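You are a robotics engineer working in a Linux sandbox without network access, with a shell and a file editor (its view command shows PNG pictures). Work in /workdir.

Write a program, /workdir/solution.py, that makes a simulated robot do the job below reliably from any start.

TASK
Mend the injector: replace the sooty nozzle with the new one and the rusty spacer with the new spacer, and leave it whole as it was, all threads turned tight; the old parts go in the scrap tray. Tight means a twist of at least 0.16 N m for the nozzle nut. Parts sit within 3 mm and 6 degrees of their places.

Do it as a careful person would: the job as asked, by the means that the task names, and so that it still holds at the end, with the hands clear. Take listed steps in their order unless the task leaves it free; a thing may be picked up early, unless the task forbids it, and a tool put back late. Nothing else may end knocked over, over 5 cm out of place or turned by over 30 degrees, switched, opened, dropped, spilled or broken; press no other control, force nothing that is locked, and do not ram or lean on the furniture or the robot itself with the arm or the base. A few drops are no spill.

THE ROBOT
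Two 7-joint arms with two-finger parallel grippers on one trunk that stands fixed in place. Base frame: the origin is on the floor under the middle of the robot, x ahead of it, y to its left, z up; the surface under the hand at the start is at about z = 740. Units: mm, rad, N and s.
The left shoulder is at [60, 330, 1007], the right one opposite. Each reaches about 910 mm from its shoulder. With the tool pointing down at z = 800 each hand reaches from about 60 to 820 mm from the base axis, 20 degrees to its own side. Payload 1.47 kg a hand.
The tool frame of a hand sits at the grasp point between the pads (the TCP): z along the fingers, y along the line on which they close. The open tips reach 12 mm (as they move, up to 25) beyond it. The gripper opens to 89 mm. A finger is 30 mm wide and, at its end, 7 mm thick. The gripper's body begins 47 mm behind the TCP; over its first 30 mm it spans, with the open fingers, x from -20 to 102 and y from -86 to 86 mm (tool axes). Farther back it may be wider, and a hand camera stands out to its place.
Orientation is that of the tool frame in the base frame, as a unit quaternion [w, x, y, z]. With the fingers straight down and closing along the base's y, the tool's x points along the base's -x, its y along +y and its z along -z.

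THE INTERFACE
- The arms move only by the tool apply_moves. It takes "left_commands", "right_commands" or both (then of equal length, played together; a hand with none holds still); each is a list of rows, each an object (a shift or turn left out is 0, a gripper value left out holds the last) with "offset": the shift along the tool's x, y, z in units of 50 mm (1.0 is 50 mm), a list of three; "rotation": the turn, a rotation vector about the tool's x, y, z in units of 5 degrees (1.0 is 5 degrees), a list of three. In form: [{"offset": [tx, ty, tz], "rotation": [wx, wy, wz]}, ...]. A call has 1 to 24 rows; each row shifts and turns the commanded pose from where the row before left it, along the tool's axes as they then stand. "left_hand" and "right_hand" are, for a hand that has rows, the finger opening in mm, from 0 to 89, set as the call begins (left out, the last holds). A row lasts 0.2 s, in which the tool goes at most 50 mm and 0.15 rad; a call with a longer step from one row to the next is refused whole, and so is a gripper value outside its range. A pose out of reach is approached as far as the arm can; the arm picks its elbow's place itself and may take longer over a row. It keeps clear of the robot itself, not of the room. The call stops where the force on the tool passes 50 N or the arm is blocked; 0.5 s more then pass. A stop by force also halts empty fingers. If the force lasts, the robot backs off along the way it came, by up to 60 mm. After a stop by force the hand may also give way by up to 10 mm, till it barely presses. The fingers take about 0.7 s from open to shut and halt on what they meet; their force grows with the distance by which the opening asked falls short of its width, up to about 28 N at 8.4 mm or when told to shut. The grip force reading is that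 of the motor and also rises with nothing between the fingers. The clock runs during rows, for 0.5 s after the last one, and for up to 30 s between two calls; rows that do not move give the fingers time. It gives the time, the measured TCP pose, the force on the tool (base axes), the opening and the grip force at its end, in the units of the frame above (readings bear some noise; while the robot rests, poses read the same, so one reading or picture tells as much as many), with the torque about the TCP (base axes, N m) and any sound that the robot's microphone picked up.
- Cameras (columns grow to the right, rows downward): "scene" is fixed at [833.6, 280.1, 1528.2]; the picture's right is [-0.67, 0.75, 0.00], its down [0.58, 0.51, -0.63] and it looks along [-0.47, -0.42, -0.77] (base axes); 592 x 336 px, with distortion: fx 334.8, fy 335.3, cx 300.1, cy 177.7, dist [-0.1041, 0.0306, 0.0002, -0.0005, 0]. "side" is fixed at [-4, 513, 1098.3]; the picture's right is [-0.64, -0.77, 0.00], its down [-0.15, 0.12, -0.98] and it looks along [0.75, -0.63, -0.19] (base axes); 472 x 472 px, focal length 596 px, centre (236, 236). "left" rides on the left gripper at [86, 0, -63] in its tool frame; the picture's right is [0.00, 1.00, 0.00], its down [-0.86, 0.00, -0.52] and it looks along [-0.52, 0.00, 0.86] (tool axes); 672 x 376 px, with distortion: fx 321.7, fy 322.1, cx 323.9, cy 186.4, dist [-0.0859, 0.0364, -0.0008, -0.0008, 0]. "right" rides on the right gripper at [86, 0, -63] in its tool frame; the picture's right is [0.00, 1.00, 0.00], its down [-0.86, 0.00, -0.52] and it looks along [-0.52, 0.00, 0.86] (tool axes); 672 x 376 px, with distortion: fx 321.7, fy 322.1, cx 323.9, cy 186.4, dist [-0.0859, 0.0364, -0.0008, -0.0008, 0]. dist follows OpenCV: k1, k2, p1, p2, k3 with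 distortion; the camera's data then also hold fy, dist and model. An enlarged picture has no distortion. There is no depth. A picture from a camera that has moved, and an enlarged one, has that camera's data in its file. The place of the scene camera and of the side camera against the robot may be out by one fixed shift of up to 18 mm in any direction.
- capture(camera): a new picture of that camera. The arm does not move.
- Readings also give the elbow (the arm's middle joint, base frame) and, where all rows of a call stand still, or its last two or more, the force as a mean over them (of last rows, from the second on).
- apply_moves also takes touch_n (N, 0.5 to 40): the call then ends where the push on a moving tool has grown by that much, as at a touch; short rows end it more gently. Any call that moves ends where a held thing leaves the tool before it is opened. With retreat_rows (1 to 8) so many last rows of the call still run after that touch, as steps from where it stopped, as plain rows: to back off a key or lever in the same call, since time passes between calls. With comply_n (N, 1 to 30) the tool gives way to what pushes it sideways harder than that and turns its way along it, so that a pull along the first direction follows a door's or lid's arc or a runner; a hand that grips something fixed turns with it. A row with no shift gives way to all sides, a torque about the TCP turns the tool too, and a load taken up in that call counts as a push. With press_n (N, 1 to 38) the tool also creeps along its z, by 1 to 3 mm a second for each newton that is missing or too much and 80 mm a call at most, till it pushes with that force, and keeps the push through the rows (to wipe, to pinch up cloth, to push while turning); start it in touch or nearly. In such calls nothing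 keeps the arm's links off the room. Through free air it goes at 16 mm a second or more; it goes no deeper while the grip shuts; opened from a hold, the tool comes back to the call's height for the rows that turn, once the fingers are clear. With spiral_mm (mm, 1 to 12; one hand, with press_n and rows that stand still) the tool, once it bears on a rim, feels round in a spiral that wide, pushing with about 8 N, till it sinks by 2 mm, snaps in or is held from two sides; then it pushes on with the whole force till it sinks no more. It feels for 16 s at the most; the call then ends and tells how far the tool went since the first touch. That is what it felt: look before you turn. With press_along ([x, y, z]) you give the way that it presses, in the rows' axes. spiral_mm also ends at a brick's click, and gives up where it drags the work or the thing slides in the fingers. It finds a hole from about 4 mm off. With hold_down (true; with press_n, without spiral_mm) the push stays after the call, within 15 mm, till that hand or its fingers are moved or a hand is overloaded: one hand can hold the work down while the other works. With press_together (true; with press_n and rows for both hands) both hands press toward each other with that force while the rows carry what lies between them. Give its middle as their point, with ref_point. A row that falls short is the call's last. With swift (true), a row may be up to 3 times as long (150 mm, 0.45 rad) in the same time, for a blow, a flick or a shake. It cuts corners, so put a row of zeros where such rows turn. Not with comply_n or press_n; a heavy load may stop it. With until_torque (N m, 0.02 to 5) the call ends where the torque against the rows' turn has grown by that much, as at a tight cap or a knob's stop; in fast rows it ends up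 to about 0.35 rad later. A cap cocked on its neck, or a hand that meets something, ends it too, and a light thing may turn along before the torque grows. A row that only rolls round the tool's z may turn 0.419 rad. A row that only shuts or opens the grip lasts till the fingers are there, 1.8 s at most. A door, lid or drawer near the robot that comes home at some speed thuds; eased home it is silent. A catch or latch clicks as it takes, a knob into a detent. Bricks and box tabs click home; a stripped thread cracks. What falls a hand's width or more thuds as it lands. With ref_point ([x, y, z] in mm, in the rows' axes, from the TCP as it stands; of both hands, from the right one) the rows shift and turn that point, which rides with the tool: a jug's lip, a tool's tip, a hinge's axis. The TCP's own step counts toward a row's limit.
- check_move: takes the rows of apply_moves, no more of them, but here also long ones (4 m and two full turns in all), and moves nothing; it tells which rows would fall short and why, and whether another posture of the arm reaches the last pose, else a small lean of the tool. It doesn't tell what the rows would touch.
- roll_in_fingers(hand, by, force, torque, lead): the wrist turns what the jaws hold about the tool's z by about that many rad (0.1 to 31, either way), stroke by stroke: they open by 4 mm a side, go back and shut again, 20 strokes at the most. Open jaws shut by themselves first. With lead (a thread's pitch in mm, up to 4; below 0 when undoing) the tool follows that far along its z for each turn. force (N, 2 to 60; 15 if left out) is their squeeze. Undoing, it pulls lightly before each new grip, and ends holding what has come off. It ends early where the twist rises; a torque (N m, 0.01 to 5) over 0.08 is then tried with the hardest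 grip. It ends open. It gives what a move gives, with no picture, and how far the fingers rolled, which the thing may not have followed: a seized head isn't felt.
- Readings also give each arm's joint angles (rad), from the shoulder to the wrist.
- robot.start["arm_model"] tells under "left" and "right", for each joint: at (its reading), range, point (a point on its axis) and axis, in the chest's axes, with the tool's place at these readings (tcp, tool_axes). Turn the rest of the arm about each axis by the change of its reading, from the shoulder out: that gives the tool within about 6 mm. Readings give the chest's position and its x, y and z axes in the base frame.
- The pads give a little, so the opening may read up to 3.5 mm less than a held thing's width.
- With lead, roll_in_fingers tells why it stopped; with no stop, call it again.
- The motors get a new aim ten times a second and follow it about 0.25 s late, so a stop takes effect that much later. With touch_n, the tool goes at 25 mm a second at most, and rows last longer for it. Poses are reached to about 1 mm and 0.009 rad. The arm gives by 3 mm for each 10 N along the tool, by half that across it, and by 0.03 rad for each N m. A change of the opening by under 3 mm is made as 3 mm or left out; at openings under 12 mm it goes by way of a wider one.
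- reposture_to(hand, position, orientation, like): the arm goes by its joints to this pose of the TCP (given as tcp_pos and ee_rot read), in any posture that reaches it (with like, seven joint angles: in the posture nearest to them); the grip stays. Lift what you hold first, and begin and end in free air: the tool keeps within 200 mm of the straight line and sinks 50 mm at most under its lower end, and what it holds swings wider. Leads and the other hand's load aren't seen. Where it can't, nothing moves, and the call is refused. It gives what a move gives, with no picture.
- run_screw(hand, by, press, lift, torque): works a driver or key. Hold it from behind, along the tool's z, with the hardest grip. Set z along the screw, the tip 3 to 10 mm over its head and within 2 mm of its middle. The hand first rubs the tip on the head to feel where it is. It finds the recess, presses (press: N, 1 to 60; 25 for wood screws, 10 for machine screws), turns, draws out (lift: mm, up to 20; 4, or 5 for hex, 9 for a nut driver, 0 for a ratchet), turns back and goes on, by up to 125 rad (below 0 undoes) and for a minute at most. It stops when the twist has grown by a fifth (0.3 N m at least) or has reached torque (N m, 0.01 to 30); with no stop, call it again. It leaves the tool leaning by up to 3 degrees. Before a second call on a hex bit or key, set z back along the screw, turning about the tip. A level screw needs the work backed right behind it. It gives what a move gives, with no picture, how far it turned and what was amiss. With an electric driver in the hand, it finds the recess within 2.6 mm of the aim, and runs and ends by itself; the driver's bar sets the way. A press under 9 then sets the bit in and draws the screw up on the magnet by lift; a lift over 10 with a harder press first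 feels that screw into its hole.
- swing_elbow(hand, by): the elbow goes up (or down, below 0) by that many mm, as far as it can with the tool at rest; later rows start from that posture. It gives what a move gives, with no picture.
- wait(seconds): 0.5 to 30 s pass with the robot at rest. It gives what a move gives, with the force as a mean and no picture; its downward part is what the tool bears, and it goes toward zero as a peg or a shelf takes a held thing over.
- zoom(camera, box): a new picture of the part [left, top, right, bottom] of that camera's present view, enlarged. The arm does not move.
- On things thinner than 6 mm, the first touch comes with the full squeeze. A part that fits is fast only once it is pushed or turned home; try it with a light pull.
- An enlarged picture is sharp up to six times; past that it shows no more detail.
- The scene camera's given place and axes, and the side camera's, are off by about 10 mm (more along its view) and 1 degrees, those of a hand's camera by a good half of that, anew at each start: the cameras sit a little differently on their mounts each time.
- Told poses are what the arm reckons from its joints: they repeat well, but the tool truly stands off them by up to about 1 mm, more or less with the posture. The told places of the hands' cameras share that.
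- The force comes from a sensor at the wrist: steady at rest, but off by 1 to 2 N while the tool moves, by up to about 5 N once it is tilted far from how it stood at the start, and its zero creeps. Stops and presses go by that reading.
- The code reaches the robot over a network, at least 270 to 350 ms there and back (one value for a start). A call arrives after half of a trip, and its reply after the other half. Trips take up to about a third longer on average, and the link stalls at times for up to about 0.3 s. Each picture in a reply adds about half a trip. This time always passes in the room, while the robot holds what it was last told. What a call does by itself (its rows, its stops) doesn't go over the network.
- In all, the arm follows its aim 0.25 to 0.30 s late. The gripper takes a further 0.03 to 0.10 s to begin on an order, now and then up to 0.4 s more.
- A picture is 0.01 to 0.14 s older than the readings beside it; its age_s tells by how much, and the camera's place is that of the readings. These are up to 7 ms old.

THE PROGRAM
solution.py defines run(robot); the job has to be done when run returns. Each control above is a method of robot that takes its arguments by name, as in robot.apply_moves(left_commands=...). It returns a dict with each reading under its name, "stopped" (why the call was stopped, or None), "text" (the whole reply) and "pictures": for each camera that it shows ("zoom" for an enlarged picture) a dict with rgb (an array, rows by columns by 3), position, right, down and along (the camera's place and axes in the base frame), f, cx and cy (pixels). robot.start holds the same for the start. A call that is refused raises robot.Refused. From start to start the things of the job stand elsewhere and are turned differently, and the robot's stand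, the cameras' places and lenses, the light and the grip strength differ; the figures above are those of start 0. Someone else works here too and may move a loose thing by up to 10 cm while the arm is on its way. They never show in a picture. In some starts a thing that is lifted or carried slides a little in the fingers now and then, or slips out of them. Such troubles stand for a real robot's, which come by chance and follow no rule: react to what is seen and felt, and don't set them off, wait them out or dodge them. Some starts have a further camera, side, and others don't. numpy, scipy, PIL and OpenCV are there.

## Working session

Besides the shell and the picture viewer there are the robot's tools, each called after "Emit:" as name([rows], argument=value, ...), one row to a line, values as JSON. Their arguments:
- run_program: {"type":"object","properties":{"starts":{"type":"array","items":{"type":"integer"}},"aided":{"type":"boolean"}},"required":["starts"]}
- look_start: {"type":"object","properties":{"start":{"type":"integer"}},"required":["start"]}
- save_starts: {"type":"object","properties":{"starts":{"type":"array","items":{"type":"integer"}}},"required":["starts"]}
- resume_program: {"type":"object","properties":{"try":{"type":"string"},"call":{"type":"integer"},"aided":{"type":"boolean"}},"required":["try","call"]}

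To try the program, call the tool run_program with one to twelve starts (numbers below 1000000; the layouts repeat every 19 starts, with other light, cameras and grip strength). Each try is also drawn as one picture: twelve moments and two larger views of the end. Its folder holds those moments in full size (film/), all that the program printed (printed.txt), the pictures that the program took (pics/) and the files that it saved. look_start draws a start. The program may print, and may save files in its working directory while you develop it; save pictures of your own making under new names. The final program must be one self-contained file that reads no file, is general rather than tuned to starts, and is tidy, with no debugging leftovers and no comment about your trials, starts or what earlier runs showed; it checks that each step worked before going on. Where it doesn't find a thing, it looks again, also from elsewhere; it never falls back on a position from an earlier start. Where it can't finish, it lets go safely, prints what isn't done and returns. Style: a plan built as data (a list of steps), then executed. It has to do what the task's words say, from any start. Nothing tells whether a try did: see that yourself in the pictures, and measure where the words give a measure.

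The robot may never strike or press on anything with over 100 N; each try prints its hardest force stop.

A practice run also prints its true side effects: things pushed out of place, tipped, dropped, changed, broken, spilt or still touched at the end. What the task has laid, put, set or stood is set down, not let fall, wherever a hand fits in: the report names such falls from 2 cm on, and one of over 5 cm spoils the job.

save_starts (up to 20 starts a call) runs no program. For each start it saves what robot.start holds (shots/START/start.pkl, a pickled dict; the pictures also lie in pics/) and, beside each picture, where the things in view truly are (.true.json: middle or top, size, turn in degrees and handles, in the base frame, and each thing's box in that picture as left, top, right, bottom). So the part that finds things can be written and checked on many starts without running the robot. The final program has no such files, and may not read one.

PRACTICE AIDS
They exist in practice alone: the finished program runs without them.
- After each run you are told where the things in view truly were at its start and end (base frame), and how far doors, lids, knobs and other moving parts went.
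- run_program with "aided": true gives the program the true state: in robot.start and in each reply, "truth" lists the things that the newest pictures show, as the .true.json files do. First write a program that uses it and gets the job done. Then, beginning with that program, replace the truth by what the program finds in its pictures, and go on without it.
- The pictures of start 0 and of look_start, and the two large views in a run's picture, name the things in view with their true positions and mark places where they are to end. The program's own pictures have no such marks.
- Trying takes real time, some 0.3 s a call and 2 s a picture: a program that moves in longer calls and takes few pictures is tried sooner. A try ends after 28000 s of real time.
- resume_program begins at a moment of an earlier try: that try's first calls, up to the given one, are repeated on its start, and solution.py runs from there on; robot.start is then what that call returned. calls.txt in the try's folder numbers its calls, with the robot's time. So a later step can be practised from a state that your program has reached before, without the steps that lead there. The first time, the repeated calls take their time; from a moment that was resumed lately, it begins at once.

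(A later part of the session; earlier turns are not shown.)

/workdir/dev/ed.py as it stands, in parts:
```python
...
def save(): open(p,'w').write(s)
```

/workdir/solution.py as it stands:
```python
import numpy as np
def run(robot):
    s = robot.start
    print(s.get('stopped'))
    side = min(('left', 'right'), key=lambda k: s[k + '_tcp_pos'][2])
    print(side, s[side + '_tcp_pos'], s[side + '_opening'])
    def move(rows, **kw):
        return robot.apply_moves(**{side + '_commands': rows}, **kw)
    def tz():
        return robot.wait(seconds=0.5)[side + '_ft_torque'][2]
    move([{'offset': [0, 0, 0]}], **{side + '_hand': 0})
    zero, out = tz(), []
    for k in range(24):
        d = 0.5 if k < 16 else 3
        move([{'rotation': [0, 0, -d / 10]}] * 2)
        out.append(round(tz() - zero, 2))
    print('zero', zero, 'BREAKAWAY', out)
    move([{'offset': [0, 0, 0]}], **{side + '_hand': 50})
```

```bash
cd /workdir && cp dev/solution_final.py solution.py && md5sum solution.py runs/026_start101*/solution.py && sed -n 1231,1277p solution.py && for d in runs/025_start1011 runs/026_start1014; do echo $d; cat $d/printed.txt; ls $d/pics | tr '\n' ' ' | sed 's/[0-9]*_[a-z]*.json //g' | cut -c1-1500; echo; grep -n roll_in $d/calls.txt; done
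```

```text
27b36462db6a06506421d1a80ba9200d  solution.py
27b36462db6a06506421d1a80ba9200d  runs/026_start1012/solution.py
27b36462db6a06506421d1a80ba9200d  runs/026_start1013/solution.py
27b36462db6a06506421d1a80ba9200d  runs/026_start1014/solution.py
27b36462db6a06506421d1a80ba9200d  runs/026_start1015/solution.py
27b36462db6a06506421d1a80ba9200d  runs/026_start1016/solution.py
27b36462db6a06506421d1a80ba9200d  runs/026_start1017/solution.py
27b36462db6a06506421d1a80ba9200d  runs/026_start1018/solution.py
    def set_down(self, arm, spot, twist, lean):
        """Put the load on the surface at spot, by touch, and let go."""
        part, pose = arm.load, arm.hanging(spot, twist, lean)
        fingers = spot[2] + FINGERTIP * np.cos(lean) + 13.5 * abs(np.sin(lean))
        point = level(2 * spot - part.shape.middle(pose), max(2 * spot[2] - part.shape.lowest(pose), fingers))
        arm.carry(self.obstacles(part), point, twist, lean)
        touched = arm.feel_down(point[2], 10) or arm.feel_down(fingers - 4, 100)
        if not touched or arm.position[2] > point[2] + 19:
            self.chart.low = np.vstack([self.chart.low, level(spot, part.shape.lowest(part.pose))])
            raise Trouble(f'the {part.name} did not come to rest where it should')
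        arm.let_go()
        arm.rise()

    def plan_spot(self, arm, lean):
        """A bare spot nearby and far from the edges, and a twist, with room to let go and for the next grip."""
        part, columns, options = arm.load, self.obstacles(arm.load), []
        for spot, inland in self.chart.bare_spots(44):
            gap, taker = apart(columns, spot).min(), self.right if part.worn else self.arm_for(spot)
            if gap > 44 and 340 < apart(spot, taker.shoulder) < 645:
                way = apart(spot, arm.position) + apart(spot, arm.origin)
                cost = way / 60 - min(gap, 80) / 10 - min(inland, 190) / 12
                options += [(cost + 0.5 * abs(twist), spot, twist, taker) for twist in np.linspace(-2.4, 2.4, 7)]
        options.sort(key=lambda option: option[0])
        for least_room, mind_elbow in ((18, True), (3, True), (3, False)):
            for _, spot, twist, taker in options:
                axis = arm.hanging(spot, twist, lean).axis
                facing = axis if np.hypot(*axis[:2]) > 0.5 else arm.attitude(spot, twist)[:, 0]
                regrip = taker, taker.twist_facing(spot, facing), LEAN_RANGE[0] * (tilt(axis) > 0.6 and not part.worn)
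                roomy = all(hand.fits(columns, spot, *attitude, max(arm.opening, part.width) + FINGER_GAP, least_room)
                            for hand, *attitude in ((arm, twist, lean), regrip))
                if roomy and (not mind_elbow or arm.keeps_elbow_in(arm.route(columns, spot, twist, lean))):
                    return spot, twist
        raise Trouble('there is no free spot on the table')

    def stand_load(self, arm):
        """Set the load down on a bare spot, turned as far toward upright as the hand can lean."""
        self.look_in_hand(arm)
        part = arm.load
        if part.shape is SPACER and arm.load_pose.axis @ [1, 0, -3] < 0:
            part.pose = SPACER.flipped(part.pose)
            arm.take(part)
        across, closing, along = arm.load_pose.axis
        lean = np.arctan2(across, -along) if abs(closing) < 0.7 else 0
        lean = np.clip(lean if lean > -2 else np.pi, *LEAN_RANGE) * (abs(lean) > 0.05)
        self.set_down(arm, *self.plan_spot(arm, lean), lean)

    def lay_in_tray(self, arm):
runs/025_start1011
take_nut_off: the nut did not come to rest where it should
fit: the new spacer is no longer as it was seen
The injector is mended and the old parts are in the scrap tray.
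000_left.png 000_right.png 000_scene.png 000_side.png 008_zoom.png 009_zoom.png 011_zoom.png 012_zoom.png 013_zoom.png 017_zoom.png 018_zoom.png 030_zoom.png 033_zoom.png 036_zoom.png 043_zoom.png 049_zoom.png 055_zoom.png 060_zoom.png 081_zoom.png 084_zoom.png 091_zoom.png 097_zoom.png 103_zoom.png 107_zoom.png 119_zoom.png 120_zoom.png 121_zoom.png 123_zoom.png 124_zoom.png 127_zoom.png 139_zoom.png 156_zoom.png 166_zoom.png 183_zoom.png 186_zoom.png 192_zoom.png 211_zoom.png 214_zoom.png 216_zoom.png 221_zoom.png 241_zoom.png 244_zoom.png 247_zoom.png 252_zoom.png 253_zoom.png 260_zoom.png 262_zoom.png 264_zoom.png 268_zoom.png 269_zoom.png 270_zoom.png 271_zoom.png 272_zoom.png 273_zoom.png 274_zoom.png 275_zoom.png 276_zoom.png 279_zoom.png 283_zoom.png 288_zoom.png 297_zoom.png 299_zoom.png 308_zoom.png 313_zoom.png 319_zoom.png 326_zoom.png 328_zoom.png 339_zoom.png 345_zoom.png 350_zoom.png 359_zoom.png 361_zoom.png 372_zoom.png 394_zoom.png 404_zoom.png 407_zoom.png 409_zoom.png 412_zoom.png 

119:119 270.5 s roll_in_fingers
120:120 333.9 s roll_in_fingers
121:121 397.9 s roll_in_fingers
122:122 437.9 s roll_in_fingers
340:340 951.3 s roll_in_fingers
341:341 998.2 s roll_in_fingers
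runs/026_start1014
take_nut_off: the nut did not come to rest where it should
The injector is mended and the old parts are in the scrap tray.
000_left.png 000_right.png 000_scene.png 000_side.png 010_zoom.png 011_zoom.png 022_zoom.png 024_zoom.png 028_zoom.png 034_zoom.png 041_zoom.png 047_zoom.png 052_zoom.png 074_zoom.png 078_zoom.png 084_zoom.png 090_zoom.png 096_zoom.png 101_zoom.png 113_zoom.png 114_zoom.png 115_zoom.png 119_zoom.png 120_zoom.png 121_zoom.png 122_zoom.png 123_zoom.png 124_zoom.png 125_zoom.png 126_zoom.png 128_zoom.png 140_zoom.png 153_zoom.png 163_zoom.png 174_zoom.png 181_zoom.png 186_zoom.png 206_zoom.png 209_zoom.png 211_zoom.png 216_zoom.png 237_zoom.png 240_zoom.png 243_zoom.png 249_zoom.png 256_zoom.png 259_zoom.png 269_zoom.png 274_zoom.png 280_zoom.png 288_zoom.png 291_zoom.png 300_zoom.png 310_zoom.png 316_zoom.png 326_zoom.png 328_zoom.png 339_zoom.png 356_zoom.png 365_zoom.png 368_zoom.png 370_zoom.png 373_zoom.png 

119:119 277.1 s roll_in_fingers
120:120 338.9 s roll_in_fingers
302:302 803.3 s roll_in_fingers
303:303 841.5 s roll_in_fingers
```

```bash
cd /workdir && sed -n 120,140p runs/026_start1014/calls.txt; echo; sed -n 122,142p runs/025_start1011/calls.txt; python - <<'EOF'
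from PIL import Image, ImageDraw
items=[('runs/026_start1014',n) for n in (128,140,153,163,174,181)]+[('runs/025_start1011',n) for n in (127,139,156,166,183,186)]
W=400;H=300
im=Image.new('RGB',(W*3,H*4))
for k,(d,n) in enumerate(items):
    p=Image.open(f'{d}/pics/{n:03d}_zoom.png').convert('RGB'); p.thumbnail((W,H))
    ImageDraw.Draw(p).text((4,4),f'{d[-4:]} {n}',fill=(255,255,0))
    im.paste(p,(k%3*W,k//3*H))
im.save('view/b.png')
EOF
```

```text
120 338.9 s roll_in_fingers
121 341.1 s apply_moves
122 341.4 s zoom
123 345.9 s apply_moves
124 352.3 s apply_moves
125 359.6 s apply_moves
126 363.1 s apply_moves
127 364.4 s apply_moves
128 367.2 s wait
129 369.1 s apply_moves
130 371.7 s apply_moves
131 372.0 s zoom
132 373.5 s apply_moves
133 380.1 s apply_moves
134 384.2 s apply_moves
135 386.7 s apply_moves
136 388.1 s apply_moves
137 389.9 s apply_moves
138 392.7 s apply_moves
139 394.0 s apply_moves
140 395.2 s reposture_to

122 437.9 s roll_in_fingers
123 440.2 s apply_moves
124 440.5 s zoom
125 444.7 s apply_moves
126 451.3 s apply_moves
127 457.8 s apply_moves
128 460.3 s apply_moves
129 461.6 s apply_moves
130 464.4 s wait
131 466.0 s apply_moves
132 468.6 s apply_moves
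133 468.9 s zoom
134 470.5 s apply_moves
135 477.1 s apply_moves
136 480.9 s apply_moves
137 483.7 s apply_moves
138 484.9 s apply_moves
139 486.7 s apply_moves
140 489.3 s apply_moves
141 492.0 s reposture_to
142 493.4 s reposture_to
```

View /workdir/view/b.png

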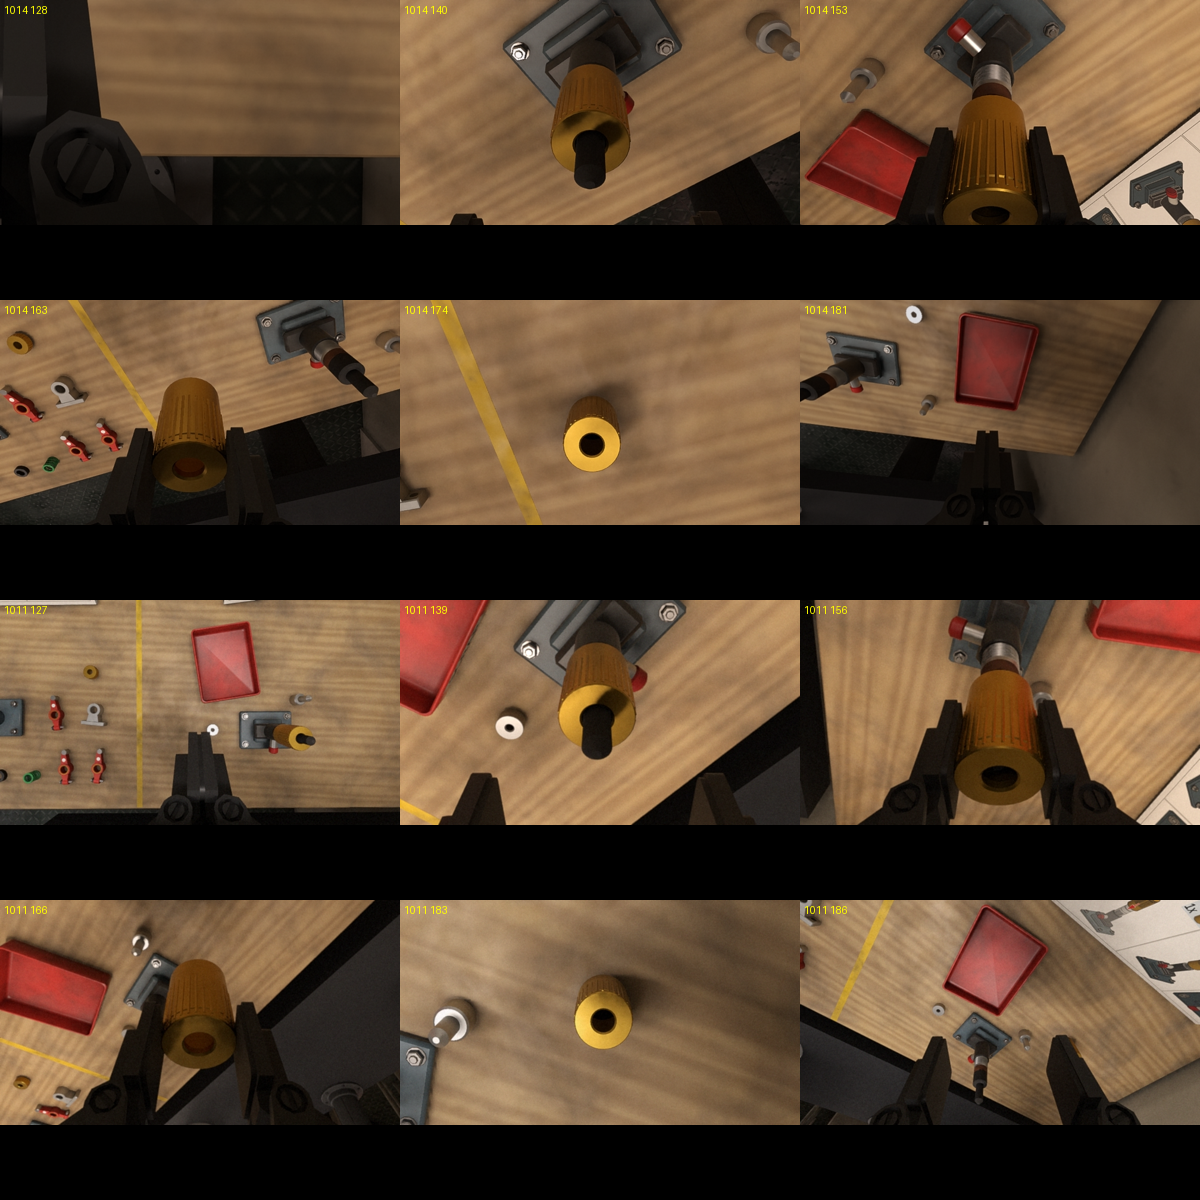

